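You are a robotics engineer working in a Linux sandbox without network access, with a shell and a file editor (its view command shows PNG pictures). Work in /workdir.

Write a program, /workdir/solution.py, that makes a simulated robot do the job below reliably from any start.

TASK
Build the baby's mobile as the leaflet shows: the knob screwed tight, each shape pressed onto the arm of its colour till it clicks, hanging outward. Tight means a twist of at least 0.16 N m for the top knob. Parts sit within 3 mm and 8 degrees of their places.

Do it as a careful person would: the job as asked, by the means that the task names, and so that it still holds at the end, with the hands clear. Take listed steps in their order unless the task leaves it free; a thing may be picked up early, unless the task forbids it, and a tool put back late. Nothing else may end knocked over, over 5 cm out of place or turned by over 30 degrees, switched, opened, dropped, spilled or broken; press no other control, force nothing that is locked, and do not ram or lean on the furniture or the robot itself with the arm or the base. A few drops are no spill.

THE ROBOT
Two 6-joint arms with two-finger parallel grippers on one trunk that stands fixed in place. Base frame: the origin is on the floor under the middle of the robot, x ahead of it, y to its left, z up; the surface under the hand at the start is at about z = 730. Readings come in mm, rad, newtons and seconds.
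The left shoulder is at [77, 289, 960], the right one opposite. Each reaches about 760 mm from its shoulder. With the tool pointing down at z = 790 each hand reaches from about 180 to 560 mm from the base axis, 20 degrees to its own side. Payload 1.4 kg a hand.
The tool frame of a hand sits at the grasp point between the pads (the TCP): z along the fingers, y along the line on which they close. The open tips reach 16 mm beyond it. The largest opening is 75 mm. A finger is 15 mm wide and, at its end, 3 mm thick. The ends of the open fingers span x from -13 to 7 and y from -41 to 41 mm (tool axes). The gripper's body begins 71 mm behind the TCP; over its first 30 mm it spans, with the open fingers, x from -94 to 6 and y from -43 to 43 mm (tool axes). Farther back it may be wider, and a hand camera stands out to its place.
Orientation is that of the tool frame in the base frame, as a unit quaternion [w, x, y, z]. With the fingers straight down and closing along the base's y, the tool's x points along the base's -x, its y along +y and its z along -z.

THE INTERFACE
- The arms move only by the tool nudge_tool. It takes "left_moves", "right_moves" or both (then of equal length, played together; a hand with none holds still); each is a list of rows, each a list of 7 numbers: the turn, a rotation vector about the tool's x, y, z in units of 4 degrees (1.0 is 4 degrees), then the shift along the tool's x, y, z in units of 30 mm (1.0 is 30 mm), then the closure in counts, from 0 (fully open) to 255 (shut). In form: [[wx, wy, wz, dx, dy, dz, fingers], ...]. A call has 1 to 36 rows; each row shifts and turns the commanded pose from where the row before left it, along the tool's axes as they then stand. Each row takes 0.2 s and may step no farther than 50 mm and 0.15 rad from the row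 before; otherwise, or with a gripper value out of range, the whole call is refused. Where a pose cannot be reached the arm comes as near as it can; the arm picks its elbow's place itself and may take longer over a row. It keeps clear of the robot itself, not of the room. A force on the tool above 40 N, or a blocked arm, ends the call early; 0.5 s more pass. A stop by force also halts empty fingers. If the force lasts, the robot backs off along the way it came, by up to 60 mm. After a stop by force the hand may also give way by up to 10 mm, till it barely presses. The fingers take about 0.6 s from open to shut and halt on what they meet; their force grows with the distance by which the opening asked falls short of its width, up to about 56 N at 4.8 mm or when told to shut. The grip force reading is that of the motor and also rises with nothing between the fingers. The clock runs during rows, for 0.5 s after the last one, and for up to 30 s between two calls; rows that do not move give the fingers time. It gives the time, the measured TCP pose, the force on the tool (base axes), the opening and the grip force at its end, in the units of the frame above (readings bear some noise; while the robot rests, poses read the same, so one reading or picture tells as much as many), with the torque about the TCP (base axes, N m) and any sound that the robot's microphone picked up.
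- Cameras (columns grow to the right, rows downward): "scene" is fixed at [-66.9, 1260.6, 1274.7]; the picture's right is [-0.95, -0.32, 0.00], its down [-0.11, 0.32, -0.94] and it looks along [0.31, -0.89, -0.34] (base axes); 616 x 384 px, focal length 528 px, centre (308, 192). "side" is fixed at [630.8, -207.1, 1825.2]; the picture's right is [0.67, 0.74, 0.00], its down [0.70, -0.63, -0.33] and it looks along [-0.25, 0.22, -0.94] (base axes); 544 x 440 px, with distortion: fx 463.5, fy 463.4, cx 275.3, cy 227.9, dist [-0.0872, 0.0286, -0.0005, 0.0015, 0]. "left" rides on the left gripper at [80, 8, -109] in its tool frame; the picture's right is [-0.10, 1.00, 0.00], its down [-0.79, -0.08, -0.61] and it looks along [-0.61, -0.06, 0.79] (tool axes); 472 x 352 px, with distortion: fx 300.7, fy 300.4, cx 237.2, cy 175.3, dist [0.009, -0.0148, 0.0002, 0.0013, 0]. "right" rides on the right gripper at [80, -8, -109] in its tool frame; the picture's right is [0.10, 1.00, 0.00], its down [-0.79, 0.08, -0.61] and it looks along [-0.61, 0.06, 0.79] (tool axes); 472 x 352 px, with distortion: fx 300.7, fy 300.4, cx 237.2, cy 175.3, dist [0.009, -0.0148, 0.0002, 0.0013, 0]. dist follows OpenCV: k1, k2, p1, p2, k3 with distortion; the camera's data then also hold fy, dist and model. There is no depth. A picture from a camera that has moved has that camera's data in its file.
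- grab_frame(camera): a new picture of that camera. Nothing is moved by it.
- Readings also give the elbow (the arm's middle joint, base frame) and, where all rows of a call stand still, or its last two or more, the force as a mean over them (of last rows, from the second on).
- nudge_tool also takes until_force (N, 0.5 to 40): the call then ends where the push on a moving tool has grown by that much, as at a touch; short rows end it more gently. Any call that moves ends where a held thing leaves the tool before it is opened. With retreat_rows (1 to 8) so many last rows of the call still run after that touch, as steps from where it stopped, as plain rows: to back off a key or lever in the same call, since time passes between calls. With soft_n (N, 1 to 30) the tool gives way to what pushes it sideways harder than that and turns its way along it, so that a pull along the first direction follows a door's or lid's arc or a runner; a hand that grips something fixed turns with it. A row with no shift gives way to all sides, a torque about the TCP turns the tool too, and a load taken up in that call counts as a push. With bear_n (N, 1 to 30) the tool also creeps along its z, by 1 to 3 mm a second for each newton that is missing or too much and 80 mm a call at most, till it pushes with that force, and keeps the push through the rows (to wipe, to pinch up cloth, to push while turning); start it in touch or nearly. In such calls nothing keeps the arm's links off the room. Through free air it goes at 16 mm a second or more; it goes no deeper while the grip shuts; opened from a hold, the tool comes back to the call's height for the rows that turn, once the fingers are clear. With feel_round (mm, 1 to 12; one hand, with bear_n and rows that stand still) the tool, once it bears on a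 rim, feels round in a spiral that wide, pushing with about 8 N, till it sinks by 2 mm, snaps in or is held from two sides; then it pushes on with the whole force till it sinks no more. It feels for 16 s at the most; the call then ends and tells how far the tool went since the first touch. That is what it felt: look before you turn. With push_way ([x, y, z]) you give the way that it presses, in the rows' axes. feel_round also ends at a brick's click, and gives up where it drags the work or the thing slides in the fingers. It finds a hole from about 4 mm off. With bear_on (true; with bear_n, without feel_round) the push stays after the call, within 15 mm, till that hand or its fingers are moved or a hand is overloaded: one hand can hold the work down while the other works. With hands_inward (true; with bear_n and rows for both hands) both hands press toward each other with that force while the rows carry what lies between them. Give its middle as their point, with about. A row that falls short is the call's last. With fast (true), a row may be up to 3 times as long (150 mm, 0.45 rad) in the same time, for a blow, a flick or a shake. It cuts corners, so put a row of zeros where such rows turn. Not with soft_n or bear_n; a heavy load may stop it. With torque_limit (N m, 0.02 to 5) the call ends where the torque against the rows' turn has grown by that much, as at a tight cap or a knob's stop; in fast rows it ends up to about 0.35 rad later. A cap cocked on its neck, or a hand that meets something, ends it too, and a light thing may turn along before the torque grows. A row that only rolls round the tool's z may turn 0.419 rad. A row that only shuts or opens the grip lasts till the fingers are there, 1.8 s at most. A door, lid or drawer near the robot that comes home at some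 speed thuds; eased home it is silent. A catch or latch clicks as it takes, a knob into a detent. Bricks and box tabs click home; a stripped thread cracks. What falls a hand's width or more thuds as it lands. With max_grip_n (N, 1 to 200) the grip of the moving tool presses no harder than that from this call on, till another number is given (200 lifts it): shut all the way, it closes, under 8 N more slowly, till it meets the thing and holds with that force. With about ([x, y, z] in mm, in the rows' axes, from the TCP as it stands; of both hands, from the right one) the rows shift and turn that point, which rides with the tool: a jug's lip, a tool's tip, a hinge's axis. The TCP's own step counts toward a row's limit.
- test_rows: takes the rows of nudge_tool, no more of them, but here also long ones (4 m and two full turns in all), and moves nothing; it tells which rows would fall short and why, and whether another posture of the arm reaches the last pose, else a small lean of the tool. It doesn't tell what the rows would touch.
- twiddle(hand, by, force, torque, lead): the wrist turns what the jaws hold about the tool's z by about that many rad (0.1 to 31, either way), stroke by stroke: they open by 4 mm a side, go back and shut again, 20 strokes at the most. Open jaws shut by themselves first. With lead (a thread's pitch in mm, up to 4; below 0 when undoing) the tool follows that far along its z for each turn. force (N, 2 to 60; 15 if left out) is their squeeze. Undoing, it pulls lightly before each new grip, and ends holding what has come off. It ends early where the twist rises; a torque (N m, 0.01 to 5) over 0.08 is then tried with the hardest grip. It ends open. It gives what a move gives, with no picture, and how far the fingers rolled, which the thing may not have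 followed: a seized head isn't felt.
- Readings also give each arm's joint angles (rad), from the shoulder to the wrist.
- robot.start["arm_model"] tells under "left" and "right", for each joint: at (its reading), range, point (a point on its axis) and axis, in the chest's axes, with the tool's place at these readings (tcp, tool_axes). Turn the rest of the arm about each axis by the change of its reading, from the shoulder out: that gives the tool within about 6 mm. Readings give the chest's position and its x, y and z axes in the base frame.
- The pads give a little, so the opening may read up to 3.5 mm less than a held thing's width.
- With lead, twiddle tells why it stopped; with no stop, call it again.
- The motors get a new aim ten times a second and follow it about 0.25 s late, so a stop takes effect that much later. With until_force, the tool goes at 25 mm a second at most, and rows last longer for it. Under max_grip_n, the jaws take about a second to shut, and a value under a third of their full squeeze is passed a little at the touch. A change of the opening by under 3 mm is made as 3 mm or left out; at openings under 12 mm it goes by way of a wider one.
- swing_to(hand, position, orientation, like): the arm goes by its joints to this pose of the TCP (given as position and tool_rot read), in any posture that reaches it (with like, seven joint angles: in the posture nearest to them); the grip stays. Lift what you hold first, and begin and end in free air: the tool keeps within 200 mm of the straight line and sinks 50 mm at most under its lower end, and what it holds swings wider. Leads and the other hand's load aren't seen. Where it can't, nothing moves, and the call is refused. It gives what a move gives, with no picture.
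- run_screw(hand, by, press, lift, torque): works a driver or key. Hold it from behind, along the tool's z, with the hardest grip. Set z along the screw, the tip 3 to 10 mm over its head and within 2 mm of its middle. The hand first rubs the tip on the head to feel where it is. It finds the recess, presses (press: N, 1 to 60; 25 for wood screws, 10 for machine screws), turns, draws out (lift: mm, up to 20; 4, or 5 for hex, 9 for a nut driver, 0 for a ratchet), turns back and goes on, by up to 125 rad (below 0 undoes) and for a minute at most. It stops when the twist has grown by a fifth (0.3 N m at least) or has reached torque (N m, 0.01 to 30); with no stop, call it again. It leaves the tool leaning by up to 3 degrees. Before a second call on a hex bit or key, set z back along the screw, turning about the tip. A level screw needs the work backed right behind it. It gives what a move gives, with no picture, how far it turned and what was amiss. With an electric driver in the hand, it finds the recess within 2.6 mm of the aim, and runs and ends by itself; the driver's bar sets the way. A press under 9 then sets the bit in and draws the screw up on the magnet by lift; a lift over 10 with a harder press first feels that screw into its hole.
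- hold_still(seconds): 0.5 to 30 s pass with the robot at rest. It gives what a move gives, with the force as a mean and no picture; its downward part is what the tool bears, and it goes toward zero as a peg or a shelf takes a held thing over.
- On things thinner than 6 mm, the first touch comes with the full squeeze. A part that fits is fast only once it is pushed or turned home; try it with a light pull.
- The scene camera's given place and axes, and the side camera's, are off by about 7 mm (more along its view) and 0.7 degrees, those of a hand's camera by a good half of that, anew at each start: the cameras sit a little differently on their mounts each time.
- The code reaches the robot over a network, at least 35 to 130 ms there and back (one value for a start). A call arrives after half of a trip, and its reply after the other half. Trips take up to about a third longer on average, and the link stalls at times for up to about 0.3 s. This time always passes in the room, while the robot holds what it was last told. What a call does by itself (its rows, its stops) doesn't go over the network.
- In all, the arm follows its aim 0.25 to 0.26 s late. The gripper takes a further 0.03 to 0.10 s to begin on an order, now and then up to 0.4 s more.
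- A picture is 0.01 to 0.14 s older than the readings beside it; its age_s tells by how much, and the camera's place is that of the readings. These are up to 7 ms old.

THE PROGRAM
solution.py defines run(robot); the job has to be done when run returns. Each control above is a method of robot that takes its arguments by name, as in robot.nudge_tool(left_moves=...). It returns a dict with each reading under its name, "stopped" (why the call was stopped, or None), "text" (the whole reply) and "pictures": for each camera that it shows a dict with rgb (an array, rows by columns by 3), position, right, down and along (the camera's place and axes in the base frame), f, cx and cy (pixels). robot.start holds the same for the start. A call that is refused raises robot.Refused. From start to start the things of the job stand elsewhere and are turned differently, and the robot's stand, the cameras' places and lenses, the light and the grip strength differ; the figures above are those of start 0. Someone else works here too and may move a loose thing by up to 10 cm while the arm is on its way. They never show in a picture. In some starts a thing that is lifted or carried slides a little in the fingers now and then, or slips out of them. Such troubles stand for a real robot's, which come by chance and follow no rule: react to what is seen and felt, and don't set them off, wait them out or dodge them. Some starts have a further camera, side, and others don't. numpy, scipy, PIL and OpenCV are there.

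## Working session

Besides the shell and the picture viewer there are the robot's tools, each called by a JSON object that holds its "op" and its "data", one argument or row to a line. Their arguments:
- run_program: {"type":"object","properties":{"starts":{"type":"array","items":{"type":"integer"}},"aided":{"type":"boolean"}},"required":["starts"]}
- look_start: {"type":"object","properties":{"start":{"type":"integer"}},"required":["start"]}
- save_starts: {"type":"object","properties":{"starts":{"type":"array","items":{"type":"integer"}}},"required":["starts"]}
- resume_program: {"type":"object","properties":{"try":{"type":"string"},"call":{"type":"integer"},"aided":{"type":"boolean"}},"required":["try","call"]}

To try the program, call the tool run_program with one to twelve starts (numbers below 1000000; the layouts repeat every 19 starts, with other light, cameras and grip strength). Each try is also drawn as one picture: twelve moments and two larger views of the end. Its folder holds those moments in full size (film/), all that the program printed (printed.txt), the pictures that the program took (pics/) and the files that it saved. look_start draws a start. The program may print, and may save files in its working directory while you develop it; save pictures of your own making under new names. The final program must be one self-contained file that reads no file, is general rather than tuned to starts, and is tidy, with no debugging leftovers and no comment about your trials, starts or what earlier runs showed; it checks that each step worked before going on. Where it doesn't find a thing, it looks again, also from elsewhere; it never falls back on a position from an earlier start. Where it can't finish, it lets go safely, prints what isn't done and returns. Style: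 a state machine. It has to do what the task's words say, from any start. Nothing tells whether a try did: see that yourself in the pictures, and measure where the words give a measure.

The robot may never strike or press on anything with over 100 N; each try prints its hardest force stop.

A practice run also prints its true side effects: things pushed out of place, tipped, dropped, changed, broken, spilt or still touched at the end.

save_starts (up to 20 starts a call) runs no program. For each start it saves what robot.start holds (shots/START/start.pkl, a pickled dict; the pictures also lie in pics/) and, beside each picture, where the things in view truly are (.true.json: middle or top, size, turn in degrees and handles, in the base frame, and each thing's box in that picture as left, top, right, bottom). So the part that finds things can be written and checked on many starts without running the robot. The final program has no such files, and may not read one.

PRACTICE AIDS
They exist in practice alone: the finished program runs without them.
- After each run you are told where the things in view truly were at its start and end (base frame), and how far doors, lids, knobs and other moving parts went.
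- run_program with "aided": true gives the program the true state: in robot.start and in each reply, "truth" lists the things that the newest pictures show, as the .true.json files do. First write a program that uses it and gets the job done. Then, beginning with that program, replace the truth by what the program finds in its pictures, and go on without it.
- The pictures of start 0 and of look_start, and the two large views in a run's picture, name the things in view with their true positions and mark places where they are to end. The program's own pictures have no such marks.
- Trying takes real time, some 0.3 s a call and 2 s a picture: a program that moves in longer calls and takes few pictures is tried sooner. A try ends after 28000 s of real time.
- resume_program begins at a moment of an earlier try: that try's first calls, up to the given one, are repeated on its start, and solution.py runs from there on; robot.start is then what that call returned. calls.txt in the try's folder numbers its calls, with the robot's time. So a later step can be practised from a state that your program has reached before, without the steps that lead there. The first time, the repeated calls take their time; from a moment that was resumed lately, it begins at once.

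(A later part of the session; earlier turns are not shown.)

```bash
cd /workdir; cat src/f_plan.py
```

```text
# ---------------------------------------------------------------------------------------------------------------------
# Keeping clear

STAND = np.array([-300.0, -460.0, 790.0]), np.array([165.0, 460.0, 858.0])
LEVERS = np.array([700, 700, 520, 320, 260, 170])  # how far a joint may move any point of the arm, for each rad
POLE = np.array([(-44.0, 0.0, z) for z in range(880, 1300, 45)]), np.full(10, 46.0)
FAR, HEAP_RADIUS, SHOULDER_RADIUS, BODY_MARGIN = 60.0, 110.0, 62.0, 8.0


class Pieces:
    """A union of convex pieces, each given by its corners."""

    def __init__(self, pieces):
        planes = [np.unique(ConvexHull(corners).equations.round(3), axis=0) for corners in pieces]
        self.corners, self.planes = np.concatenate(pieces), np.concatenate(planes)
        self.starts = np.cumsum([0] + [len(each) for each in planes[:-1]])

    def distance(self, points):
        return np.maximum.reduceat(self.planes[:, :3] @ points.T + self.planes[:, 3:], self.starts).min(0)


def build_gripper():
    sections = finger_sections(0, 1)
    sections[-1][:, 2] = FINGER_REACH
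    root = np.concatenate([sections[0], sections[0] - (0, 0, 14), sections[1]])
    finger = Pieces([np.concatenate(sections[2:]), np.concatenate(sections[1:3]) - (3, 0, 0), root])
    camera = put(frame((66, 0, -114), LEFT * 38 * DEGREE), box(-13, 13, -19, 19, -13, 13))
    body = [box(-95, 7, -44, 44, -109, -70), put(shift(-44), cylinder(31, -200, -90, 8)), camera,
            box(-20, 66, -12, 12, -126, -110)]
    return finger, Pieces([solid[0] for solid in body])


FINGER_PIECES, BODY_PIECES = build_gripper()


def finger_distance(points, opening):
    """How far points of the tool frame are from the fingers."""
    return FINGER_PIECES.distance(np.column_stack([points[:, 0], np.abs(points[:, 1]) - opening / 2, points[:, 2]]))


def gripper_distance(points, opening):
    return np.minimum(finger_distance(points, opening), BODY_PIECES.distance(points) - BODY_MARGIN)


def gripper_corners(opening):
    finger = FINGER_PIECES.corners + (0, opening / 2, 0)
    return np.concatenate([finger, finger * (1, -1, 1), BODY_PIECES.corners])


GRIPPER_BALLS = np.array([(0, 18, 8, 22), (0, -18, 8, 22), (-15, 0, -35, 40), (-44, 0, -85, 62), (-44, 0, -165, 52),
                          (66, 0, -114, 34)], float)
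CAMERA_BALL = np.array([70.0, 0, -116, 42])  # the robot keeps this much room between its camera and itself


def link_balls(points, axes, sign):
    """Centres of balls that cover an arm from its shoulder to its wrist, and their radii."""
    lines = [np.linspace(points[k], points[k + 1], count, endpoint=False) for k, count in ((1, 5), (2, 6), (3, 2))]
    centres = np.vstack(lines + [points[4], points[4] + 55 * sign * axes[4]])
    return centres, np.array([55.0] * 9 + [48.0] * 2 + [42.0] * 4)


def arms_gap(world, joints):
    """Roughly how far the two arms are apart, each at the readings given for its side."""
    balls = []
    for side, sign in SIDES.items():
        points, axes, tool = world.chain(side, joints[side])
        links = np.column_stack(link_balls(points, axes, sign))
        balls.append(np.vstack([links, np.column_stack([carried(tool, GRIPPER_BALLS[:, :3]), GRIPPER_BALLS[:, 3]])]))
    return (norm(balls[0][:, None, :3] - balls[1][:, :3], axis=2) - balls[0][:, 3:] - balls[1][:, 3]).min()


class Obstacles:
    """All that one arm has to keep clear of, with what it holds; poses may put things elsewhere, or nowhere."""

    def __init__(self, world, side, poses=None, other_arm=True):
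        self.world, self.side = world, side
        poses = {name: world.pose(name) for name in world.things()} | (poses or {})
        clouds, balls = [np.zeros((1, 3))], [POLE]
        for centre in world.clutter:
            room = [norm(world.middle(name) - centre) - 75 for name in PARTS if world.loose(name)]
            balls.append((centre[None], [min(room + [HEAP_RADIUS])]))
        for name, pose in poses.items():
            holder = world.parent[world.root(name)] if name in world else None
            if pose is not None and holder != side and (other_arm or holder is None):
                shell = MODELS[name].shell
                clouds.append(carried(pose, shell[shell[:, 2] > 1] if name == "board" else shell))
        held = [carried(world.relative(side, name), MODELS[name].shell[::len(MODELS[name].shell) // 250 + 1])
                for name in world.things() if world.parent[world.root(name)] == side]
        self.load = np.concatenate(held) if held else None
        if other_arm:
            other = OTHER[side]
            points, axes, tool = world.chain(other, world.joints[other])
            clouds.append(carried(tool, gripper_model(round(world.opening[other])).shell))
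            balls += [link_balls(points, axes, SIDES[other]),
                      (carried(tool, np.array([(66.0, 0, -114), (20, 0, -118), (-82, 0, -100)])), np.array([24.0, 20, 25]))]
        self.points = np.concatenate(clouds)
        self.tree = cKDTree(self.points)
        self.centres, self.radii = (np.concatenate(column) for column in zip(*balls))

    def off_ground(self, points):
        return points[:, 2] - self.world.ground(points)

    def off_fixed(self, points):
        """Distance from the robot's stand, from clutter and from the other arm's links."""
        stand = norm(np.maximum(np.maximum(STAND[0] - points, points - STAND[1]), 0), axis=1)
        return np.minimum(stand, (norm(points[:, None] - self.centres, axis=2) - self.radii).min(1))

    def roomy(self, tools):
        """A quick and rough test of many poses of the tool: whether the gripper may be clear there."""
        centres = (GRIPPER_BALLS[:, :3] @ tools[:, :3, :3].transpose(0, 2, 1) + tools[:, None, :3, 3]).reshape(-1, 3)
        room = np.minimum(self.tree.query(centres, distance_upper_bound=70)[0], self.off_ground(centres))
        return (np.minimum(room, self.off_fixed(centres)).reshape(-1, len(GRIPPER_BALLS)) > GRIPPER_BALLS[:, 3]).all(1)

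    def gaps(self, joints, opening, tool=None):
        """The least gaps of the gripper to the ground, of the gripper to things, of the rest of the arm and of its load."""
        points, axes, at_joints = self.world.chain(self.side, joints)
        tool = at_joints if tool is None else tool
        corners = carried(tool, gripper_corners(opening))
        near = carried(inverse(tool), self.points)
        near = near[(np.abs(near - (-8, 0, -92)) < np.array([92, 65, 108]) + FAR / 2 + BODY_MARGIN).all(1)]
        gripper = min(gripper_distance(near, opening).min(initial=FAR / 2),
                      (gripper_distance(carried(inverse(tool), self.centres), opening) - self.radii).min())
        centres, radii = link_balls(points, axes, SIDES[self.side])
        links = np.minimum(self.tree.query(centres, distance_upper_bound=120)[0], self.off_ground(centres))
        links = np.minimum(links, self.off_fixed(centres)) - radii
        shoulder = np.vstack([centres[:4], points[0] - 60 * UP])
        own = gripper_distance(carried(inverse(tool), shoulder), opening).min() - SHOULDER_RADIUS
        camera = self.off_fixed(carried(tool, CAMERA_BALL[None, :3]))[0] - CAMERA_BALL[3]
        rest, load = min(links[1:].min(), self.off_fixed(corners).min(), own, camera), FAR
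        if self.load is not None:
            held = carried(tool, self.load)
            load = min(self.tree.query(held, distance_upper_bound=FAR)[0].min(), self.off_ground(held).min(),
                       self.off_fixed(held).min(), norm(held[::5, None] - shoulder, axis=2).min() - SHOULDER_RADIUS)
        return np.array([self.off_ground(corners).min(), gripper, rest, load])

    def spare(self, joints, opening, margins):
        """By how much the gaps exceed these margins."""
        return (self.gaps(joints, opening) - margins).min() if leeway(joints) > -0.03 else -FAR

    def free(self, start, end, opening, margins):
        """Whether the joints can go straight from start to end."""
        length, done = LEVERS @ np.abs(end - start) + 1e-6, 0.0
        while done < length:
            spare = self.spare(start + (end - start) * done / length, opening, margins)
            if spare < 0:
                return False
            done += 1.6 * (spare + max(2.0, 0.7 * margins.min()))
        return True

    def route(self, start, end, opening, margin=14.0):
        """Waypoints in joint space from start to end, or None. Two trees grow toward each other, then get pruned."""
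        margins = np.minimum(margin, np.minimum(self.gaps(start, opening), self.gaps(end, opening)) - 1)
        if self.free(start, end, opening, margins):
            return [start, end]
        trees = [[[start]], [[end]]]
        for attempt in range(700):
            growing, other = trees[attempt % 2], trees[1 - attempt % 2]
            aim = start + (end - start) * RANDOM.uniform(-0.1, 1.1) + (0, -0.25, -0.1, 0.2, 0, 0)
            aim = np.clip(aim + RANDOM.normal(0, 0.15 + attempt % 260 / 400, 6), LOWEST + 0.05, HIGHEST - 0.05)
            branch = min(growing, key=lambda path: LEVERS @ np.abs(path[-1] - aim))
            for part in (1, 0.4, 0.15):
                tip = branch[-1] + part * (aim - branch[-1])
                if self.spare(tip, opening, margins) > 0 and self.free(tip, branch[-1], opening, margins):
                    growing.append(branch + [tip])
                    partner = min(other, key=lambda path: LEVERS @ np.abs(path[-1] - tip))
                    if self.free(tip, partner[-1], opening, margins):
                        path = growing[-1] + partner[::-1]
                        return self.pruned(path if attempt % 2 == 0 else path[::-1], opening, margins)
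                    break
        return None

    def pruned(self, path, opening, margins):
        for _ in range(2):
            fine = np.concatenate([np.linspace(a, b, 3, endpoint=False) for a, b in zip(path, path[1:])] + [path[-1:]])
            path, k = [fine[0]], 0
            while k < len(fine) - 1:
                k = next((j for j in range(len(fine) - 1, k + 1, -1) if self.free(fine[k], fine[j], opening, margins)), k + 1)
                path.append(fine[k])
            path = path[::-1]
        return path


# ---------------------------------------------------------------------------------------------------------------------
# Grasps

# A pinch is a frame with its y along the fingers' line. Only with a firm one can a part be put on its seat. Its skew
# tells how far the part lies toward the tip of one finger.
Pinch = namedtuple("Pinch", "pose width cost firm skew", defaults=(0.0, True, 0.0))
Grasps = namedtuple("Grasps", "tools widths points costs firm")
FINGER_PLAY = 5.0  # how far each finger stands off a thing before and after it is gripped
# Where on the pads the pinched point may lie (x and z in the tool frame), and a cost.
PAD_POINTS = [(0, 7, 0), (0, 10, 0.1), (0.5, 12.5, 0.2), (3, 9, 0.3), (3, 12.5, 0.4), (-2.5, 12.5, 0.4)]


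def kind(name):
    return "arm" if name in ARMS else "shape" if name in SHAPES else name


def plate_pinches(shape):
    """Pinches across a shape's plate whose width hardly changes if the fingers are a little off."""
    corners = np.array(plate_outline(shape))
    outline = np.linspace(corners, np.roll(corners, 1, 0), 20).reshape(-1, 2)
    outline = np.column_stack([np.full(len(outline), PLATE_X), outline])
    for azimuth in range(0, 360, 15):
        pose = frame(outline.mean(0)) @ spin(AHEAD, azimuth)
        _, along, aside = carried(inverse(pose), outline).T
        for offset in (0, -4, 4, -8, 8):
            bands = [along[np.abs(aside - offset - error) < 6.5] for error in (-2.5, 0, 2.5)]
            before, (low, high), after = np.array([(band.min(), band.max()) for band in bands])
            if np.abs(after - before).max() < 2.2:
                for tilt in (0, -12, 12):
                    middle = pose @ shift(0, (low + high) / 2, offset) @ spin(UP, tilt)
                    yield Pinch(middle, high - low + abs(tilt) / 30, 0.5 + abs(tilt) / 60, False, abs(tilt) * (high - low) / 115)
                break


def pinches_of(name):
    def level(point, azimuths, *rest):
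        return [Pinch(frame(point) @ spin(UP, azimuth - 90), *rest) for azimuth in azimuths]

    if name == "mast":
        return [pinch for z in (70, 95, 120, 145) for width, start, cost in ((20.1, 0, 0), (23.2, 30, 0.3))
                for pinch in level((0, 0, z), range(start, 360, 60), width, cost + abs(z - 95) / 80)]
    if name in ARMS:
        bar = [pinch for x in (34, -34, 60, -60, 85, -85)
               for pinch in level((x, 0, 6), (90, 270), 17.8, abs(x) / 85, abs(x) < 40)]
        return level((0, 0, 6), (60, 120, 240, 300), 32.4) + bar
    if name in SHAPES:
        cap = [pinch for turn in (0, -20, 20, -40, 40) for pinch in level((0, 0, 9), (90 + turn, 270 + turn), 18, abs(turn) / 60)]
        ends = [Pinch(shift(z=CAP_HEIGHT / 2) @ spin(AHEAD, turn), CAP_HEIGHT, 0.5, False) for turn in (-90, 90)]
        stem = [pinch for z in (0, -10, -20) for turn, width in ((0, 5.6), (-22, 7.6), (22, 7.6))
                for pinch in level((PLATE_X, 0, z), (90 + turn, 270 + turn), width, 0.5 + abs(turn) / 30, False)]
        return cap + ends + stem + list(plate_pinches(name))
    height, width = {"foot": (36, 44.4), "disc": (5.5, 52), "knob": (12, 29.2)}[name]
    return level((0, 0, height), range(0, 360, 15), width)


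def off_bar(name, tool, width):
    """How far the fingers that hold a shape stay from the bar under its cap, which would take the push meant for it."""
    edges = np.array([(x, y, 0) for x in range(-30, 11, 2) for y in (-9, 9)] + [(10, y, 0) for y in range(-8, 9, 2)])
    return finger_distance(carried(inverse(tool), edges), width - 3).min() if name in SHAPES else FAR


@lru_cache(maxsize=None)
def grasps_of(name):
    """The tool's poses in the part's frame at which only the pads touch it."""
    shell, found = MODELS[name].shell[::2], []
    for pinch in pinches_of(name):
        for pitch in range(0, 360, 10):
            for x, z, pad_cost in PAD_POINTS if pinch.firm else ((0, 10, 0), (0.5, 13, 0.15), (0.5, 15.5, 0.6)):
                tool = pinch.pose @ spin(LEFT, pitch) @ shift(-x, 0, pinch.skew - z)
                near = carried(inverse(tool), shell)
                if BODY_PIECES.distance(near[::3]).min() > 6 and all(
                        finger_distance(near, pinch.width + extra).min() > 0.3 for extra in (1.6, 2 * FINGER_PLAY)):
                    firm = pinch.firm and off_bar(name, tool, pinch.width) > 2.8
                    found.append((tool, pinch.width, pinch.pose[:3, 3], pinch.cost + pad_cost, firm))
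    return Grasps(*(np.array(column) for column in zip(*found)))


def posture_cost(joints):
    """Grows as the joints near their limits; infinite beyond them."""
    room = leeway(joints)
    return np.where(room > 0.05, 0.08 / np.maximum(room, 0.05), np.inf)


def tilt_cost(name, tools, seated):
    """How little these poses of the tool suit a part that lies about, or one that is on its seat."""
< truncated lines 268-293 >
        return [Seat(arm, spin(UP, 180 * ARMS[arm].index(SHAPES[name])) @ shift(PIN_RADIUS, 0, BAR_TOP), PIN_TOP - BAR_TOP, 22)]
    height, turns = MAST_SHOULDER, SIXTHS
    if name in ARMS:
        level = list(ARMS).index(name)
        height += DISC_HEIGHT + level * ARM_HEIGHT
        if level:
            turns = [SIXTHS[(round(yaw_of(world.value[list(ARMS)[0]]) / 60) + level) % 6]]
    return [Seat("mast", shift(z=height) @ turn, SPIGOT_TOP - height, STUD_TOP - height + 12) for turn in turns]


def goals_of(world, name):
    return [Place(world.pose(seat.parent) @ seat.pose, seat.rise, seat) for seat in seats_of(world, name)]


CELL = 5.0
FLOOR_PLAN = np.stack(np.meshgrid(np.arange(100, 900, CELL), np.arange(-800, 800, CELL), [BOARD_Z], indexing="ij"), -1)[:, :, 0]


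def off_edge(world, points):
    """How far inside the board's edge points lie."""
    return (BOARD_HALF - np.abs(carried(inverse(world.pose("board")), points)[..., :2])).min(-1)


def off_things(world, names, points):
    """How far points are from these things, as seen from above."""
    shells = [carried(world.pose(name), MODELS[name].shell) for name in names if name in world]
    shells = np.concatenate([shell[shell[:, 2] > BOARD_Z + 1] if name == "board" else shell
                             for name, shell in zip(names, shells)] + [np.zeros((1, 3))])
    return cKDTree(shells[:, :2]).query(points[..., :2], distance_upper_bound=300)[0]


def crowding(world, name, sites):
    """By how much a loose part is too near each site: for the foot to stand there, or for a hand to take the part."""
    reach = {"mast": 0, "disc": 110}.get(name, 175)
    distance = norm((sites - world.pose(name)[:3, 3])[..., :2], axis=-1)
    return np.maximum(FOOT_RADIUS + 14 - off_things(world, [name], sites), reach - distance)


def choose_site(world):
    """A place for the foot that both hands reach well, and from which few parts have to be cleared."""
    sites = FLOOR_PLAN[(FLOOR_PLAN[..., 0] >= 305) & (off_edge(world, FLOOR_PLAN) > FOOT_RADIUS - 10)]
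    left, right = (norm((sites - shoulder)[:, :2], axis=1) for shoulder in SHOULDERS.values())
    cost = 1.5 * np.maximum(0, left - 355) + np.maximum(0, right - 420)
    cost += 3 * np.maximum(0, 175 - off_things(world, ["board"], sites))
    for name in PARTS[1:]:
        if name in world:
            too_near = crowding(world, name, sites)
            cost += 100 * (too_near > -4) + 0.3 * np.clip(too_near + 25, 0, 25)
    return sites[cost.argmin()]


def resting_places(world, name, site, rests, count=200):
    """Some poses in which a part can be put down on the board, each with a cost that grows as it gets hemmed in."""
    others = [other for other in world.things() if world.root(other) != name]
    room = np.minimum(off_things(world, others, FLOOR_PLAN), 30 + 3 * (off_edge(world, FLOOR_PLAN) - 12))
    room = np.minimum(room, norm((FLOOR_PLAN - site)[..., :2], axis=-1) - (FOOT_RADIUS if name == "mast" else 140))
    spots = FLOOR_PLAN[::3, ::3][(room[::3, ::3] > 20) & (FLOOR_PLAN[::3, ::3, 0] > 230)]
    model, found = MODELS[name], []
    for rest in [rest for rest in rests if not lies_oddly(name, rest)] or rests:
        centre = carried(rest, model.mass_centre)
        change = 0.6 * (rest[2, :3] @ world.pose(name)[2, :3] < 0.9 and name != "mast")
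        for yaw in range(0, 360, 20) if centre[2] < 25 or len(rests) == 1 else ():
            pose = spin(UP, yaw) @ shift(-centre[0], -centre[1]) @ rest
            cells = ((spots[:, None] + carried(pose, model.cloud[:60]) - FLOOR_PLAN[0, 0])[..., :2] / CELL).round().astype(int)
            least = room[cells[..., 0].clip(0, len(room) - 1), cells[..., 1].clip(0, room.shape[1] - 1)].min(1)
            for k in np.flatnonzero(least > 13):
                cost = change + 14 / min(least[k], 60) + norm(spots[k, :2] - (350, 0)) / 900
                found.append((cost + RANDOM.uniform(0, 1.5), cost, spots[k], pose))
    return [(cost, Place(frame(spot) @ pose)) for _, cost, spot, pose in sorted(found, key=lambda entry: entry[0])[:count]]


# ---------------------------------------------------------------------------------------------------------------------
# Choosing a hand and a grasp

Transfer = namedtuple("Transfer", "side grasp width point firm goal cost")
BACK_OFF = 45.0  # how far along its fingers a hand comes in to a grasp, and leaves it
GRASP_GAPS = np.array([0.3, 1.5, 8, -FAR])
SWAYS = [spin(axis, degrees) for axis in (AHEAD, LEFT) for degrees in (-6, 6)]  # what the hand may have to follow
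DETOUR_COST = 1.5
STROKE_STEP = 7.5  # degrees
PAD = np.array([-1.0, 0, 8])  # the middle of the pads in the tool frame


class Planner:
    """Plans how a part gets from where it is to one of some places. If it is held, its grasp is the only one."""

    def __init__(self, world, name, held_by=None, shunned=()):
        self.world, self.name, self.start = world, name, Place(world.pose(name))
        self.grasps, self.sides, self.margins = grasps_of(name), list(SIDES), GRASP_GAPS
        if held_by:
            tool = inverse(world.value[name])
            only = tool, held_by.width, held_by.point, 0.0, held_by.firm and off_bar(name, tool, held_by.width) > 0.7
            self.grasps = Grasps(*(np.array([entry]) for entry in only))
            self.start, self.sides, self.margins = None, [held_by.side], GRASP_GAPS - 1.5
        gone = dict.fromkeys([name] + world.children(name))
        self.obstacles = {side: Obstacles(world, side, gone, other_arm=False) for side in self.sides}
        self.extras = {side: self.grasps.costs + sum(self.likeness(earlier) for earlier in shunned if earlier.side == side)
                       for side in self.sides}
        self.known = {}

    def likeness(self, transfer):
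        return np.exp(-(norm(self.grasps.tools[:, :3, :3] - transfer.grasp[:3, :3], axis=(1, 2)) / 0.6) ** 2)

    def costs(self, side, place):
        """For each grasp, how awkward it is at a place, by the arm's reach and the ground, till clear tells more."""
        if place is None:
            return np.zeros(1)
        key = side, place.pose.tobytes()
            tools = place.pose @ self.grasps.tools
            lowest = (tools[:, 2, :3] @ gripper_corners(0).T).min(1) + tools[:, 2, 3]
            lowest -= np.abs(tools[:, 2, 1]) * (self.grasps.widths / 2 + FINGER_PLAY)
            above = lowest - self.world.ground(carried(place.pose, MODELS[self.name].cloud[:60])).max()
            cost = np.select([above > 1.6, above > 0.3, above > -10], [0, 0.2, 1], np.inf)
            cost += tilt_cost(self.name, tools, place.seat) + np.where(self.grasps.firm | (not place.seat), 0, np.inf)
            tools = tools[np.isfinite(cost)]
            ways = [tools, shift(z=place.rise + 5) @ tools, tools @ shift(z=-BACK_OFF)]
            if self.name == "knob" and place.seat:
                ways += [turned(tools, spin(UP, -degrees), place.pose[:3, 3]) for degrees in (45, 90)]
            cost[np.isfinite(cost)] += posture_cost(self.world.rough_joints(side, np.stack(ways))).max(0)
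            self.known[key] = cost, set()
        return self.known[key][0]

    def clear(self, side, place, k):
        """Whether a grasp's cost is final. If not, it is raised as the hand is hemmed in there, on its way in or up."""
        costs = self.costs(side, place)
        if place is None or k in self.known[side, place.pose.tobytes()][1]:
            return True
        self.known[side, place.pose.tobytes()][1].add(k)
        tool, opening = place.pose @ self.grasps.tools[k], self.grasps.widths[k] + 2 * FINGER_PLAY
        ways = [way for part in (1, 0.3, 0.65) for way in (tool @ shift(z=-part * BACK_OFF), shift(z=part * place.rise) @ tool)]
        least = FAR
        if place.seat and self.name in SHAPES and not self.can_press(side, tool, opening):
            costs[k] = np.inf
            return False
        for each in [tool] + ways:
            gaps = self.obstacles[side].gaps(self.world.rough_joints(side, each), opening, each) - self.margins
            if not gaps.min() >= 0:
                costs[k] = np.inf
                return False
            least = min(least, gaps[1], gaps[2])
        swayed = np.array([place.pose @ sway @ self.grasps.tools[k] for sway in SWAYS])
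        cramped = leeway(self.world.rough_joints(side, np.stack([swayed, swayed @ shift(z=-BACK_OFF)]))).min() < 0
        costs[k] += max(0, 1 - least / 4) + 1.5 * cramped
        return least >= 4 and not cramped

    def can_press(self, side, tool, opening):
        """Whether the robot accepts the command with which the tool presses down firmly at this pose."""
        joints = self.world.rough_joints(side, tool)
        joints = joints + self.world.give(side, joints, -20 * UP)
        return leeway(joints) > 0.03 and self.obstacles[side].gaps(joints, opening)[2] > self.margins[2] - 5

    def estimate(self, start, goals):
        """The best transfer as far as is known: its cost, hand, goal and grasp."""
        options = [(self.extras[side] + self.costs(side, start) + self.costs(side, goal), side, goal)
                   for side in self.sides for goal in goals]
        costs, side, goal = min(options, key=lambda option: option[0].min())
        return costs.min(), side, goal, costs.argmin()

    def transfer(self, start, goals, dearest=np.inf):
        while True:
            cost, side, goal, k = self.estimate(start, goals)
            if cost >= dearest:
                return None
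            if self.clear(side, start, k) and self.clear(side, goal, k):
                tool, width, point, _, firm = (column[k] for column in self.grasps)
                return Transfer(side, tool, width, point, firm, goal, cost)

    def detour(self, rests, goals, dearest=np.inf):
        """The transfer to the resting place from which the part goes on best, or, with no goals, to the best one."""
        def bound(cost, place):
            return cost + self.estimate(self.start, [place])[0] + (self.estimate(place, goals)[0] if goals else 0)

        queue = sorted(((bound(*rest), k) for k, rest in enumerate(rests)), reverse=True)
        best = None
        for _ in range(150):
            if not queue or queue[-1][0] >= dearest - 0.2:
                break
            k = queue.pop()[1]
            cost, place = rests[k]
            first = bound(cost, place) < dearest and self.transfer(self.start, [place], dearest - cost)
            second = first and goals and self.transfer(place, goals, dearest - cost - first.cost)
            if second or (first and not goals):
                dearest = cost + first.cost + (second.cost if second else 0)
                best = first._replace(cost=dearest)
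        return best

    def as_held(self):
        """The pose in which a held part, turned as it is, has come down to the plane z = 0, or its fingers have."""
        pose, corners = self.world.pose(self.name), gripper_corners(self.grasps.widths[0] + 2 * FINGER_PLAY)
        points = np.concatenate([MODELS[self.name].verts, carried(self.grasps.tools[0], corners)])
        return shift(z=1 - carried(pose, points)[:, 2].min()) @ pose

    def plan(self, goals, site):
        """The next transfer on the way to one of the goals, or None. With no goals, the part is just put aside."""
        direct = self.transfer(self.start, goals) if goals else None
        if (goals and self.name == "foot") or (direct and (self.start is None or direct.cost < 4)):
            return direct
        rests = resting_places(self.world, self.name, site, MODELS[self.name].rests())
        if self.start is None:
            return self.detour(rests, []) or self.detour(resting_places(self.world, self.name, site, [self.as_held()]), [])
        return self.detour(rests, goals, direct.cost - DETOUR_COST if direct else np.inf) or direct


def moved_foot(world, pose):
    """The world as it would be with the foot, and all that is on it, at another pose."""
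    trial = copy.copy(world)
    trial.value = world.value | {"foot": pose}
    return trial


def plan_shapes(world, names, shunned):
    """How far to turn the mobile first, and the shape and transfer that come next; None if there is no way.

    It is only ever turned clockwise, as its arms would drag the knob loose the other way.
    """
    def plans(turn, names, dearest):
        trial, found = moved_foot(world, world.pose("foot") @ spin(UP, -turn)), {}
        for name in names:
            planner, goals = Planner(trial, name, shunned=shunned[name]), goals_of(trial, name)
            found[name] = planner.transfer(planner.start, goals, dearest) if dearest else planner.plan(goals, site)
        return {name: plan for name, plan in found.items() if plan}

    site = world.pose("foot")[:3, 3]
    for some, dearest, step in [(names, 2.0, 20), (names, 3.5, 20)] + [([name], None, 60) for name in names]:
        options = [plans(0, some, dearest)]
        if not options[0]:
            options += [plans(turn, some, dearest) for turn in range(step, 360, step)]
        worth = np.array([sum(1 / (1 + plan.cost) for plan in option.values()) for option in options])
        # A turn that suits its neighbours too is safe from a few degrees of error.
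        worth = np.where(worth > 0, 2 * worth + np.roll(worth, 1) + np.roll(worth, -1), 0)
        k = np.argmax(worth * np.linspace(1, 0.75, len(worth)))
        if options[k]:
            return step * k, *min(options[k].items(), key=lambda item: item[1].cost)
    return None


def stroke_from(world, side, axis, tool, degrees, back_off, least=0.04):
    """The tool's poses as it turns clockwise about a frame's z, by these degrees or as far as the arm can follow.

    From each of them the hand can back off by some mm, and its joints keep the least leeway.
    """
    angles = STROKE_STEP * np.arange(round(degrees / STROKE_STEP) + 1)
    tools = axis @ np.array([spin(UP, -angle) for angle in angles]) @ inverse(axis) @ tool
    joints = world.rough_joints(side, np.stack([tools, tools @ shift(z=-back_off)]))
    smooth = np.abs(np.diff(joints[0], axis=0, prepend=joints[0, :1])).max(1) < 0.35
    return tools[np.cumprod((leeway(joints[0]) > least + 0.03) & (leeway(joints[1]) > least) & smooth) > 0]


def plan_stroke(world, centre, azimuths, degrees, back_off):
    """The hand that gets farthest in a stroke about a frame's z, and its pose with the pads on the frame's origin."""
    options = []
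    for side, lean, azimuth in product(SIDES, (0, 10, 20, 30), azimuths):
        tool = centre @ spin(UP, azimuth) @ spin(LEFT, 180 - lean) @ frame(-PAD)
        stroke = stroke_from(world, side, centre, tool, degrees, back_off, 0.09)
        if len(stroke):
            room = leeway(world.rough_joints(side, stroke)).min(initial=0.5)
            options.append((len(stroke) - abs(lean - 15) / 20 + 4 * room, side, tool))
    return max(options, key=lambda option: option[0])[1:] if options else (None, None)
```

```bash
cd /workdir; cat lg; ls runs/046_start70; grep -E '== (PICK|LAY|TURN|TIGHTEN)|choose|pick \(' runs/046_start70/log.txt | tail -32 | cut -c1-170; sed -n 266,295p src/f_plan.py; cat dev/y1.py
```

```text
#!/bin/bash
# lg RUN [from-pattern] [width]
cut -c1-${3:-170} /workdir/runs/$1*/log.txt | grep -v 'look#' | sed 's/np.float64//g; s/array//g; s/  */ /g' | sed -n "/${2:-.}/,\$p"
calls.pkl
calls.txt
cks.pkl
film
film.png
log.txt
pics
pics.pkl
printed.txt
solution.py
[53 87s] == PICK mast real 106 cpu 14 right cost 2.0 w 23 [ 440. -141.] lean 0/0
[67 114s] == LAY mast real 135 cpu 15 right cost 0.1 w 23 [ 440. -141.] lean 1/1
[76 128s] == PICK foot real 150 cpu 17 right cost 0.4 w 44 [305.  45.] lean 20/20
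[89 150s] == LAY foot real 174 cpu 18 right cost 0.2 w 44 [305.  45.] lean 19/20
[95 158s] == PICK mast real 183 cpu 18 right cost 1.3 w 23 seat lean 30/60
[147 233s] == PICK disc real 278 cpu 26 left cost 0.8 w 52 seat lean 0/0
[193 311s] == PICK yellow/blue arm real 368 cpu 33 left cost 1.3 w 18 seat lean 10/10
[228 375s] == PICK pink/teal arm real 440 cpu 38 left cost 1.2 w 18 seat lean 10/10
[278 461s] == PICK orange/purple arm real 555 cpu 45 left cost 1.1 w 18 seat lean 10/10
[317 530s] == PICK knob real 660 cpu 52 left cost 0.4 w 29 seat lean 20/20
[368 624s] == TIGHTEN knob real 849 cpu 60
[476 861s] == PICK fish real 1379 cpu 84 right cost 0.7 w 18 seat lean 15/10
[518 940s] == PICK cloud real 1488 cpu 92 right cost 0.8 w 18 seat lean 5/2
[587 1058s] == TURN knob real 1667 cpu 103
[602 1096s] == PICK star real 1742 cpu 106 right cost 1.6 w 18 seat lean 20/50
[605 1104s] pick (star): it has been moved
[618 1126s] == TURN knob real 1772 cpu 109
[635 1168s] == PICK star real 1861 cpu 114 right cost 2.2 w 18 seat lean 57/10
[706 1289s] == PICK moon real 2053 cpu 133 right cost 3.7 w 12 [520. -48.] lean 19/20
[720 1321s] == LAY moon real 2086 cpu 134 right cost 0.2 w 12 [520. -48.] lean 19/19
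[726 1329s] == PICK moon real 2102 cpu 138 left cost 2.2 w 18 seat lean 60/29
[763 1401s] == TURN knob real 2251 cpu 168
[783 1466s] == PICK heart real 2395 cpu 178 right cost 3.8 w 8 [ 266. -206.] lean 5/4
[797 1500s] == LAY heart real 2430 cpu 180 right cost 0.6 w 8 [ 457. -126.] lean 4/4
[803 1509s] == PICK heart real 2446 cpu 185 left cost 2.9 w 6 [ 274. -205.] lean 24/17
[820 1546s] == LAY heart real 2478 cpu 187 left cost 0.3 w 6 [ 274. -205.] lean 19/18
[827 1556s] == PICK heart real 2491 cpu 187 right cost 1.8 w 18 seat lean 24/50
[873 1648s] choose (sun): no grasp in reach
[878 1676s] choose (sun): no grasp in reach
[882 1699s] choose (sun): no grasp in reach
[886 1722s] choose (sun): no grasp in reach
def tilt_cost(name, tools, seated):
    """How little these poses of the tool suit a part that lies about, or one that is on its seat."""
    lean = np.arccos(np.clip(-tools[:, 2, 2], -1, 1))
    if name == "knob" and seated:
        # A lean toward the camera's side brings the wrist near the thread's axis, which allows long strokes.
        return np.where((tools[:, 2, 0] < 0.01) & (lean < 0.8), 2 * np.abs(lean - 0.35), np.inf)
    return lean ** 2 * (0.15 if seated and kind(name) in ("mast", "shape") else 0.7)


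# ---------------------------------------------------------------------------------------------------------------------
# Where the parts go

SIXTHS = [spin(UP, 60 * k) for k in range(6)]
STACK_TOP = MAST_SHOULDER + DISC_HEIGHT + 3 * ARM_HEIGHT
THREAD_START = STUD_TOP - 4.5
LIFT = 35.0
# A part's pose on its parent, and how far above that it first meets the guide and is clear of all.
Seat = namedtuple("Seat", "parent pose entry rise")
Place = namedtuple("Place", "pose rise seat", defaults=(LIFT, None))


def seats_of(world, name):
    if name == "mast":
        return [Seat("foot", shift(z=BOSS_TOP - SOCKET_DEPTH) @ turn, SOCKET_DEPTH, SOCKET_DEPTH + 15) for turn in SIXTHS]
    if name == "knob":
        return [Seat("mast", shift(z=THREAD_START) @ spin(UP, yaw), 4.5, 16) for yaw in range(0, 360, 45)]
    if name in SHAPES:
        arm = next(arm for arm in ARMS if SHAPES[name] in ARMS[arm])
        return [Seat(arm, spin(UP, 180 * ARMS[arm].index(SHAPES[name])) @ shift(PIN_RADIUS, 0, BAR_TOP), PIN_TOP - BAR_TOP, 22)]
    height, turns = MAST_SHOULDER, SIXTHS
j=job_of(sys.argv[1],int(sys.argv[2]));w=j.world;name=sys.argv[3]
print('pose',w.pose(name).round(2),'board',w.pose('board')[:3,3],yaw_of(w.pose('board')), 'in board', carried(inverse(w.pose('board')),w.pose(name)[:3,3]), BOARD_HALF)
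print({n:(w.parent[n],w.pose(n)[:3,3].round()) for n in w.things()}, 'clutter',w.clutter)
p=Planner(w,name);G=p.grasps;side='right'
tools=p.start.pose@G.tools
jo=w.rough_joints(side,tools);lw=leeway(jo)
print(len(tools),'reach',(lw>0).sum(),(lw>0.05).sum())
c=p.costs(side,p.start);print('finite',np.isfinite(c).sum())
rows=[]
for k in np.flatnonzero(lw>-0.02):
    op=G.widths[k]+2*FINGER_PLAY
    g=p.obstacles[side].gaps(jo[k],op,tools[k])
    if (g-GRASP_GAPS).min()>-6:
        ways=[way for part in (1,0.3,0.65) for way in (tools[k]@shift(z=-part*BACK_OFF),shift(z=part*LIFT)@tools[k])]
        gs=np.array([p.obstacles[side].gaps(w.rough_joints(side,e),op,e) for e in ways])
        rows.append(((g-GRASP_GAPS).min(),k,G.widths[k].round(1),G.firm[k],np.degrees(np.arccos(-tools[k][2,2])).round(),lw[k].round(2),c[k].round(1),g[:3],gs.min(0)[:3],min(leeway(w.rough_joints(side,np.array(ways)))).round(2)))
for r in sorted(rows,key=lambda r:-r[0])[:25]: print(*r)
```

```bash
cd /workdir; dev/r.sh dev/y1.py 046_start70 873 sun; grep -n 'sun' runs/046_start70/log.txt | cut -c1-230 | tail -30; sed -n 1,200p dev/show.py
```

```text
pose [[  -0.04    0.91    0.41  337.24]
 [  -0.3    -0.4     0.87 -256.1 ]
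 [   0.95   -0.09    0.28  747.55]
 [   0.      0.      0.      1.  ]] board [383.76  19.21 739.  ] -90.37697117820119 in board [275.62 -44.71   8.49] [460. 170.]
{'board': (None, array([384.,  19., 739.])), 'leaflet': (None, array([629.,  64., 736.])), 'foot': (None, array([308.,  48., 739.])), 'mast': ('foot', array([308.,  49., 751.])), 'disc': ('mast', array([307.,  51., 911.])), 'knob': ('mast', array([307.,  51., 949.])), 'yellow/blue arm': ('mast', array([307.,  51., 919.])), 'pink/teal arm': ('mast', array([307.,  51., 929.])), 'orange/purple arm': ('mast', array([307.,  51., 939.])), 'cloud': ('yellow/blue arm', array([411.,  33., 930.])), 'fish': ('pink/teal arm', array([373., 133., 938.])), 'moon': ('orange/purple arm', array([270., 150., 947.])), 'star': ('yellow/blue arm', array([203.,  69., 928.])), 'heart': ('pink/teal arm', array([240., -30., 939.])), 'sun': (None, array([ 337., -256.,  748.]))} clutter [array([501.54, 616.34, 730.  ])]
5519 reach 1465 1393
finite 879
1.8213194907545875 1161 7.6 False 59.0 0.05 inf [18.95  3.32 41.91] [25.97 -2.19 22.04] 0.05
1.4631242517604732 5396 53.7 False 35.0 0.21 0.6 [ 1.76  4.77 15.77] [12.26  3.55  0.57] 0.21
0.8713194907545883 1160 7.6 False 59.0 0.05 inf [17.64  2.37 41.97] [24.67 -2.23 24.33] 0.05
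0.7298568753152153 5298 53.3 False 36.0 0.42 0.5 [ 2.38  2.23 28.84] [12.88 -2.52 17.56] 0.42
0.39281346363470676 5032 52.2 False 34.0 0.16 0.9 [ 0.69  8.29 13.47] [11.19  7.09  0.  ] 0.16
0.25617759432982856 1162 7.6 False 49.0 0.04 inf [19.42  1.76 20.13] [28.24 -0.94 23.78] 0.04
-0.22014312468478447 5297 53.3 False 36.0 0.42 0.7 [ 0.36  1.28 29.46] [10.86 -2.5  18.18] 0.42
-0.3135139638051623 1155 7.6 False 40.0 0.11 1.1 [17.93  1.19 31.64] [28.27 -1.8  26.98] 0.1
-0.5049344724905418 1152 7.6 False 31.0 0.09 1.2 [18.51  1.   34.84] [29.01 -1.94 20.53] 0.08
-0.5110686473893908 1274 7.6 False 40.0 0.08 1.4 [17.18  0.99 29.08] [27.52 -1.1  20.67] 0.07
-0.5224344724905996 1153 7.6 False 31.0 0.08 1.2 [20.64  0.98 34.81] [31.14 -1.43 21.35] 0.08
-0.571763249666219 5029 52.2 False 25.0 0.07 1.5 [ 1.49  0.93 25.89] [11.99  0.33 17.91] 0.07
-0.5929320918505028 5395 53.7 False 35.0 0.21 1.6 [-0.29  4.12 16.38] [10.21  2.31  1.57] 0.21
-0.6055678859200837 5392 53.7 False 25.0 0.2 1.5 [-0.2   0.89 25.06] [10.3  -0.18 11.38] 0.2
-0.6055678859200837 5393 53.7 False 25.0 0.2 0.5 [ 2.07  0.89 24.3 ] [12.57  0.07 10.62] 0.21
-0.7644231711347871 3481 53.7 False 55.0 0.16 1.3 [ 0.6   0.74 19.3 ] [  8.41   1.67 -10.99] 0.16
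-0.7717617973714321 3482 53.7 False 55.0 0.16 1.1 [ 2.04  0.73 17.45] [  9.86   2.62 -12.38] 0.16
-0.7822177719878267 1441 7.6 False 49.0 0.05 2.1 [13.74  0.72 29.81] [22.55 -0.04 16.31] 0.05
-0.8948105557389443 1444 7.6 False 40.0 0.07 1.5 [14.34  0.61 26.  ] [24.67 -0.4  16.59] 0.07
-1.070175060595564 1260 7.6 False 23.0 0.1 0.9 [18.62  0.43 30.48] [29.12 -0.99 20.34] 0.09
-1.074479970159291 5028 52.2 False 25.0 0.06 2.4 [-0.77  0.93 26.34] [ 9.73 -1.82 18.36] 0.06
-1.1128077899029578 1273 7.6 False 40.0 0.08 1.4 [15.27  0.39 31.05] [25.6  -1.61 21.91] 0.07
-1.1276184199594894 1439 7.6 False 18.0 0.07 1.2 [16.66  0.37 21.42] [27.16 -1.08 20.86] 0.07
-1.1468447793009091 3016 52.2 False 63.0 0.18 inf [-0.85  3.77  7.7 ] [  5.35   0.99 -23.43] 0.18
-1.2032563209484834 3485 53.7 False 45.0 0.17 0.9 [ 1.84  0.3  15.18] [11.44  0.56 -6.71] 0.18
825:[831 1573s] look#831 right 0.1s board:0.98/5 sun:0.93/1 heart:0.94/2
826:[833 1575s] look#833 right 0.1s board:0.98/6 sun:0.93/0 heart:0.88/0
832:[839 1583s] look#839 right 0.1s board:0.96/3 sun:0.96/1 heart:0.89/1
838:[844 1604s] look#844 left 0.5s board:0.94/2 star:0.83/0 heart:0.89/2 moon:0.78/1 knob:1.00/1 orange:0.96/2 pink:0.95/0 yellow:0.86/1 disc:1.00/0 fish:0.95/1 foot:1.00/1 sun:0.96/0 leaflet:0.72/1
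843:[849 1612s] look#849 left 0.5s board:0.89/2 foot:0.94/0 disc:1.00/0 yellow:0.91/0 sun:0.97/1 pink:0.95/0 orange:0.99/1 knob:1.00/0 leaflet:0.72/1 star:0.77/0 fish:0.95/3 moon:0.83/0 heart:0.89/4
849:[855 1621s] look#855 left 0.4s board:0.94/1 disc:0.94/1 yellow:0.93/0 pink:0.95/0 orange:0.98/0 foot:0.97/1 knob:1.00/0 star:0.87/0 fish:0.96/1 moon:0.87/0 heart:0.91/3 sun:0.98/0 leaflet:0.72/1
853:[858 1623s] look#858 left 0.5s board:0.94/0 foot:0.97/0 sun:0.96/0 leaflet:0.72/1 yellow:0.94/0 disc:0.89/0 pink:0.95/0 orange:0.97/0 knob:1.00/0 fish:0.94/0 star:0.80/0 moon:0.83/0 heart:0.89/5
870:[873 1648s] look#873 left 0.5s board:0.94/3 foot:0.96/2 sun:0.97/0 leaflet:0.73/2 disc:0.89/3 yellow:0.97/8 pink:0.93/2 mast:0.87/0 orange:0.94/1 fish:0.96/5 knob:1.00/0 moon:0.89/0 star:0.90/0 heart:0.90/5
873:[873 1648s] choose (sun): no grasp in reach
874:[873 1648s] == RECOVER sun real 2700 cpu 220
876:[875 1670s] == CHOOSE sun real 2715 cpu 221
877:[875 1670s] == LOCATE sun real 2715 cpu 221
878:[878 1676s] look#878 right 0.1s board:0.96/3 sun:0.91/2
879:[878 1676s] == CHOOSE sun real 2720 cpu 222
880:[878 1676s] choose (sun): no grasp in reach
881:[878 1676s] == RECOVER sun real 2739 cpu 240
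882:[880 1696s] look#880 right 0.1s board:0.97/3 sun:0.92/1
883:[880 1696s] == CHOOSE sun real 2751 cpu 240
884:[880 1696s] == LOCATE sun real 2751 cpu 240
885:[882 1699s] look#882 right 0.1s board:0.96/1 sun:0.97/1
886:[882 1699s] == CHOOSE sun real 2754 cpu 240
887:[882 1699s] choose (sun): no grasp in reach
888:[882 1699s] == RECOVER sun real 2773 cpu 258
889:[884 1719s] look#884 right 0.1s board:0.93/6 sun:0.98/0
890:[884 1719s] == CHOOSE sun real 2786 cpu 259
891:[884 1719s] == LOCATE sun real 2786 cpu 259
892:[886 1722s] look#886 right 0.1s board:0.95/2 sun:0.96/0
893:[886 1722s] == CHOOSE sun real 2789 cpu 259
894:[886 1722s] choose (sun): no grasp in reach
895:[886 1722s] leaflet [-22   1   1]; foot [0 0 0]; mast [0 0 0]; disc [0 0 0]; knob [0 1 0]; yellow/blue arm [0 1 1]; pink/teal arm [0 0 1]; orange/purple arm [0 1 1]; cloud [0 0 0]; fish [0 0 0]; moon [-1  1 -1]; star [0 1 0]; 
# show.py RUN cols scale "n1,n2" [crop] [raw|lab] : pictures with the outlines after study
P=pics_of(sys.argv[1]);cols=int(sys.argv[2]);sc=float(sys.argv[3]);ns=list(P) if sys.argv[4]=='all' else [int(x) for x in sys.argv[4].split(',')]
crop=eval(sys.argv[5]) if len(sys.argv)>5 else None;mode=sys.argv[6] if len(sys.argv)>6 else ''
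ims=[]
for n in ns:
    s=sight_of(P[min(k for k in P if k>=n)])
    if 'board' in s.world and mode!='raw' and mode!='pre': s.study()
    c=crop
    if isinstance(crop,tuple) and isinstance(crop[0],str):
        u=s.picture.pixels(carried(s.world.relative(s.camera,crop[0]),np.array(crop[2] if len(crop)>2 else MODELS[crop[0]].middle,float)));u=np.clip(u,crop[1],np.array([472,282])-crop[1]).round();c=(*(u-crop[1]),*(u+crop[1]))
    im=overlay(s,sc,crop=c,dots=mode!='raw');cv2.putText(im,f'{n} {s.side}',(4,14),0,.5,(255,255,255),1);ims.append(im)
    if mode=='lab': ims.append(cv2.resize(PAL[s.picture.labels[:282]],None,fx=sc,fy=sc,interpolation=0))
    if mode=='both': ims.append(overlay(s,sc,crop=c,dots=False))
mont(ims,'v/a.png',cols)
```

```bash
cd /workdir; dev/r.sh dev/show.py 046_start70 2 1.6 "878,882,884,886" None raw
```

```text
(no output)
```

View /workdir/v/a.png

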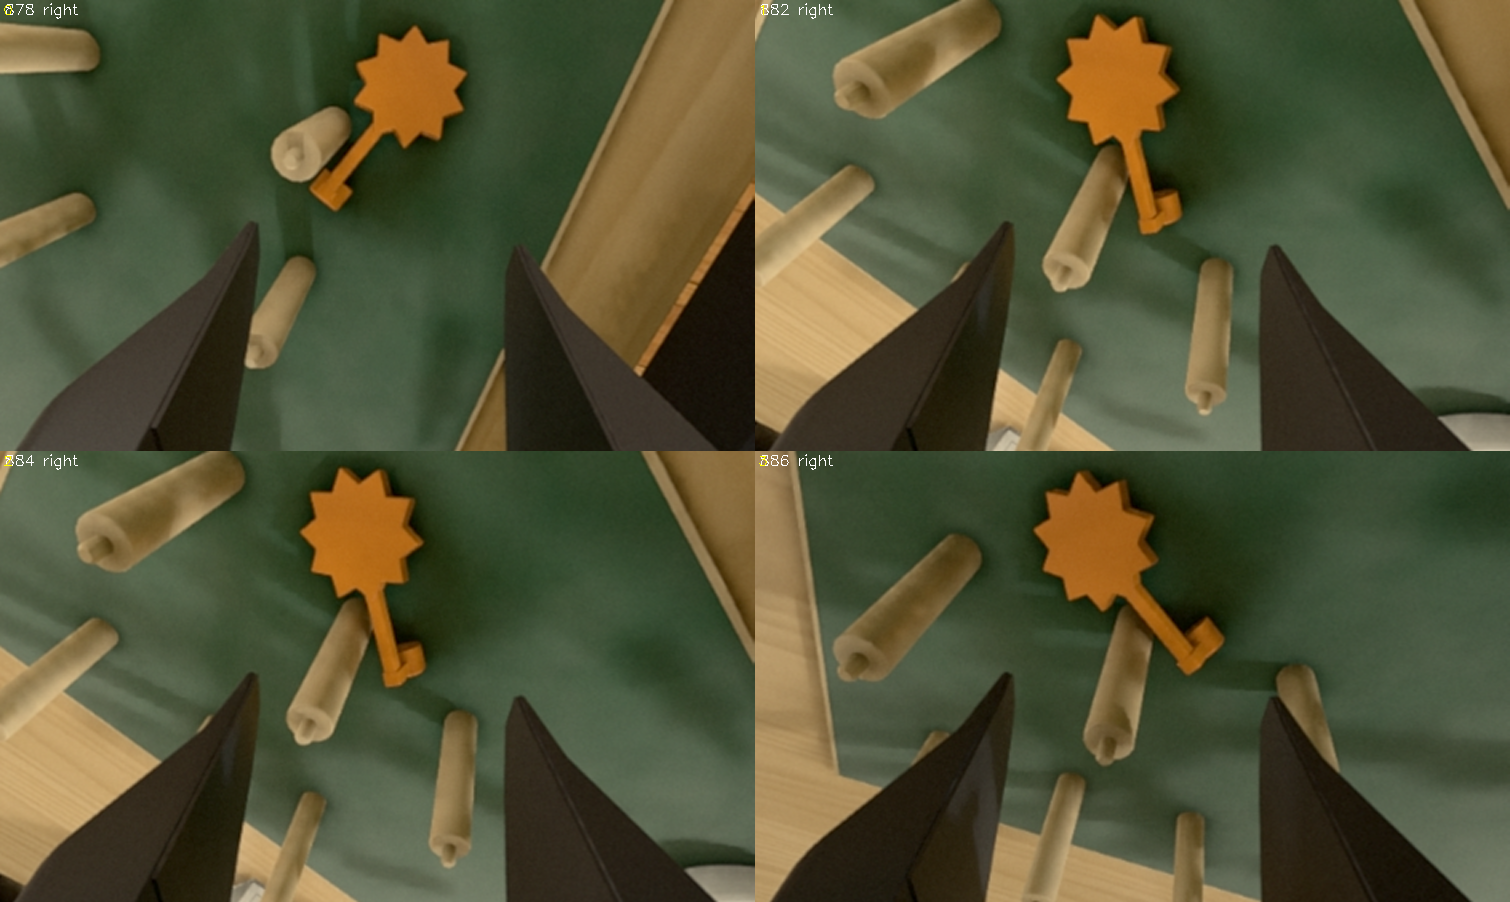

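```bash
cd /workdir; python3 - <<'EOF'
exec(open('dev/ed.py').read())
sub('''    def __init__(self, world, name, held_by=None, shunned=()):
        self.world, self.name, self.start = world, name, Place(world.pose(name))
        self.grasps, self.sides, self.margins = grasps_of(name), list(SIDES), GRASP_GAPS
''','''    def __init__(self, world, name, held_by=None, shunned=(), squeeze=0.0):
        self.world, self.name, self.start = world, name, Place(world.pose(name))
        self.grasps, self.sides, self.margins = grasps_of(name), list(SIDES), GRASP_GAPS - (0, squeeze, squeeze, 0)
''')
sub('''    """Plans how a part gets from where it is to one of some places. If it is held, its grasp is the only one."""
''','''    """Plans how a part gets from where it is to one of some places. If it is held, its grasp is the only one.

    With squeeze, the hand passes that many mm nearer to other things than it usually does.
    """
''')
sub('''    def planner(self, held_by=None):
        return Planner(self.world, self.part, held_by, self.shunned[self.part])
''','''    def planner(self, held_by=None, squeeze=0.0):
        return Planner(self.world, self.part, held_by, self.shunned[self.part], squeeze)
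''')
sub('''            plan = self.planner().plan([], self.site)
        if plan is None:
            raise Setback("no grasp in reach")
''','''            for squeeze in (0, 1.5, 3, 4.5):
                plan = plan or self.planner(squeeze=squeeze).plan([], self.site)
        if plan is None:
            raise Setback("no grasp in reach")
''')
EOF
./mk.py; sed -i 's/045_start18.,760/046_start70'"'"',873/' dev/y11.py; head -1 dev/y11.py; dev/r.sh dev/y11.py; dev/r.sh dev/q2.py 046_start70 470 880 sun | awk 'NR%6==0' | head -20
```

```text
j=job_of('046_start70',873);j.cell.robot=None;t=time.time()
State.PICK sun 0 22.616265296936035
    right 5.978900243351797 False 52.23308187918522 [ 258. -235.  748.] [ 0.96 -0.    0.29]
State.PICK sun 0 22.65620255470276
    right 1.3723963917891662 True 18.0 [344. -47. 950.] [0.02 0.01 1.  ]
State.TIGHTEN knob 0 22.656476974487305
477 right 2 [ 267. -143. 1038.] [-0.  0. -0.] [316.0, -292.0, 745.0] -96.0 74
485 right 4 [ 466. -373.  851.] [-1. -0.  2.] [316.0, -292.0, 745.0] -96.0 74
493 left 2 [ 263.  374. 1046.] [3. 0. 2.] [316.0, -292.0, 745.0] -96.0 74
502 right 9 [227. -49. 976.] [0. 2. 2.] [316.0, -292.0, 745.0] -96.0 74
514 right 3 [227. -56. 960.] [-3. -3. -0.] [316.0, -292.0, 745.0] -96.0 74
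524 right 9 [ 337. -372.  868.] [ 3. -2.  1.] [316.0, -292.0, 745.0] -96.0 74
531 right 36 [177.  36. 981.] [-1. -3. -1.] [316.0, -292.0, 745.0] -96.0 74
541 right 9 [180.  40. 968.] [-2. -3. -2.] [316.0, -292.0, 745.0] -96.0 74
549 right 9 [178.  38. 967.] [ 2.  2. -1.] [316.0, -292.0, 745.0] -96.0 74
559 right 9 [178.  40. 968.] [1. 2. 0.] [316.0, -292.0, 745.0] -96.0 74
567 right 9 [177.  40. 968.] [-0. -2. -2.] [316.0, -292.0, 745.0] -96.0 74
577 right 7 [174.  40. 948.] [-5. -3. 10.] [316.0, -292.0, 745.0] -96.0 74
585 right 2 [174.  42. 998.] [-1. -4. -3.] [316.0, -292.0, 745.0] -96.0 74
593 right 5 [282.  37. 954.] [-2. -4. -0.] [316.0, -292.0, 745.0] -96.0 74
600 right 20 [ 260. -374. 1045.] [ 2. -1.  1.] [316.0, -292.0, 745.0] -96.0 74
609 right 8 [ 474. -103.  832.] [ 5.  3. -1.] [316.0, -292.0, 745.0] -96.0 74
620 left 19 [ 263.  373. 1043.] [-1. -2. -1.] [316.0, -292.0, 745.0] -96.0 74
627 right 7 [287.  52. 955.] [-2. -5. -1.] [316.0, -292.0, 745.0] -96.0 74
634 left 17 [ 240.   66. 1096.] [-0. -0.  1.] [316.0, -292.0, 745.0] -96.0 74
643 right 4 [ 517. -177.  763.] [-0. -0.  2.] [316.0, -292.0, 745.0] -96.0 74
```

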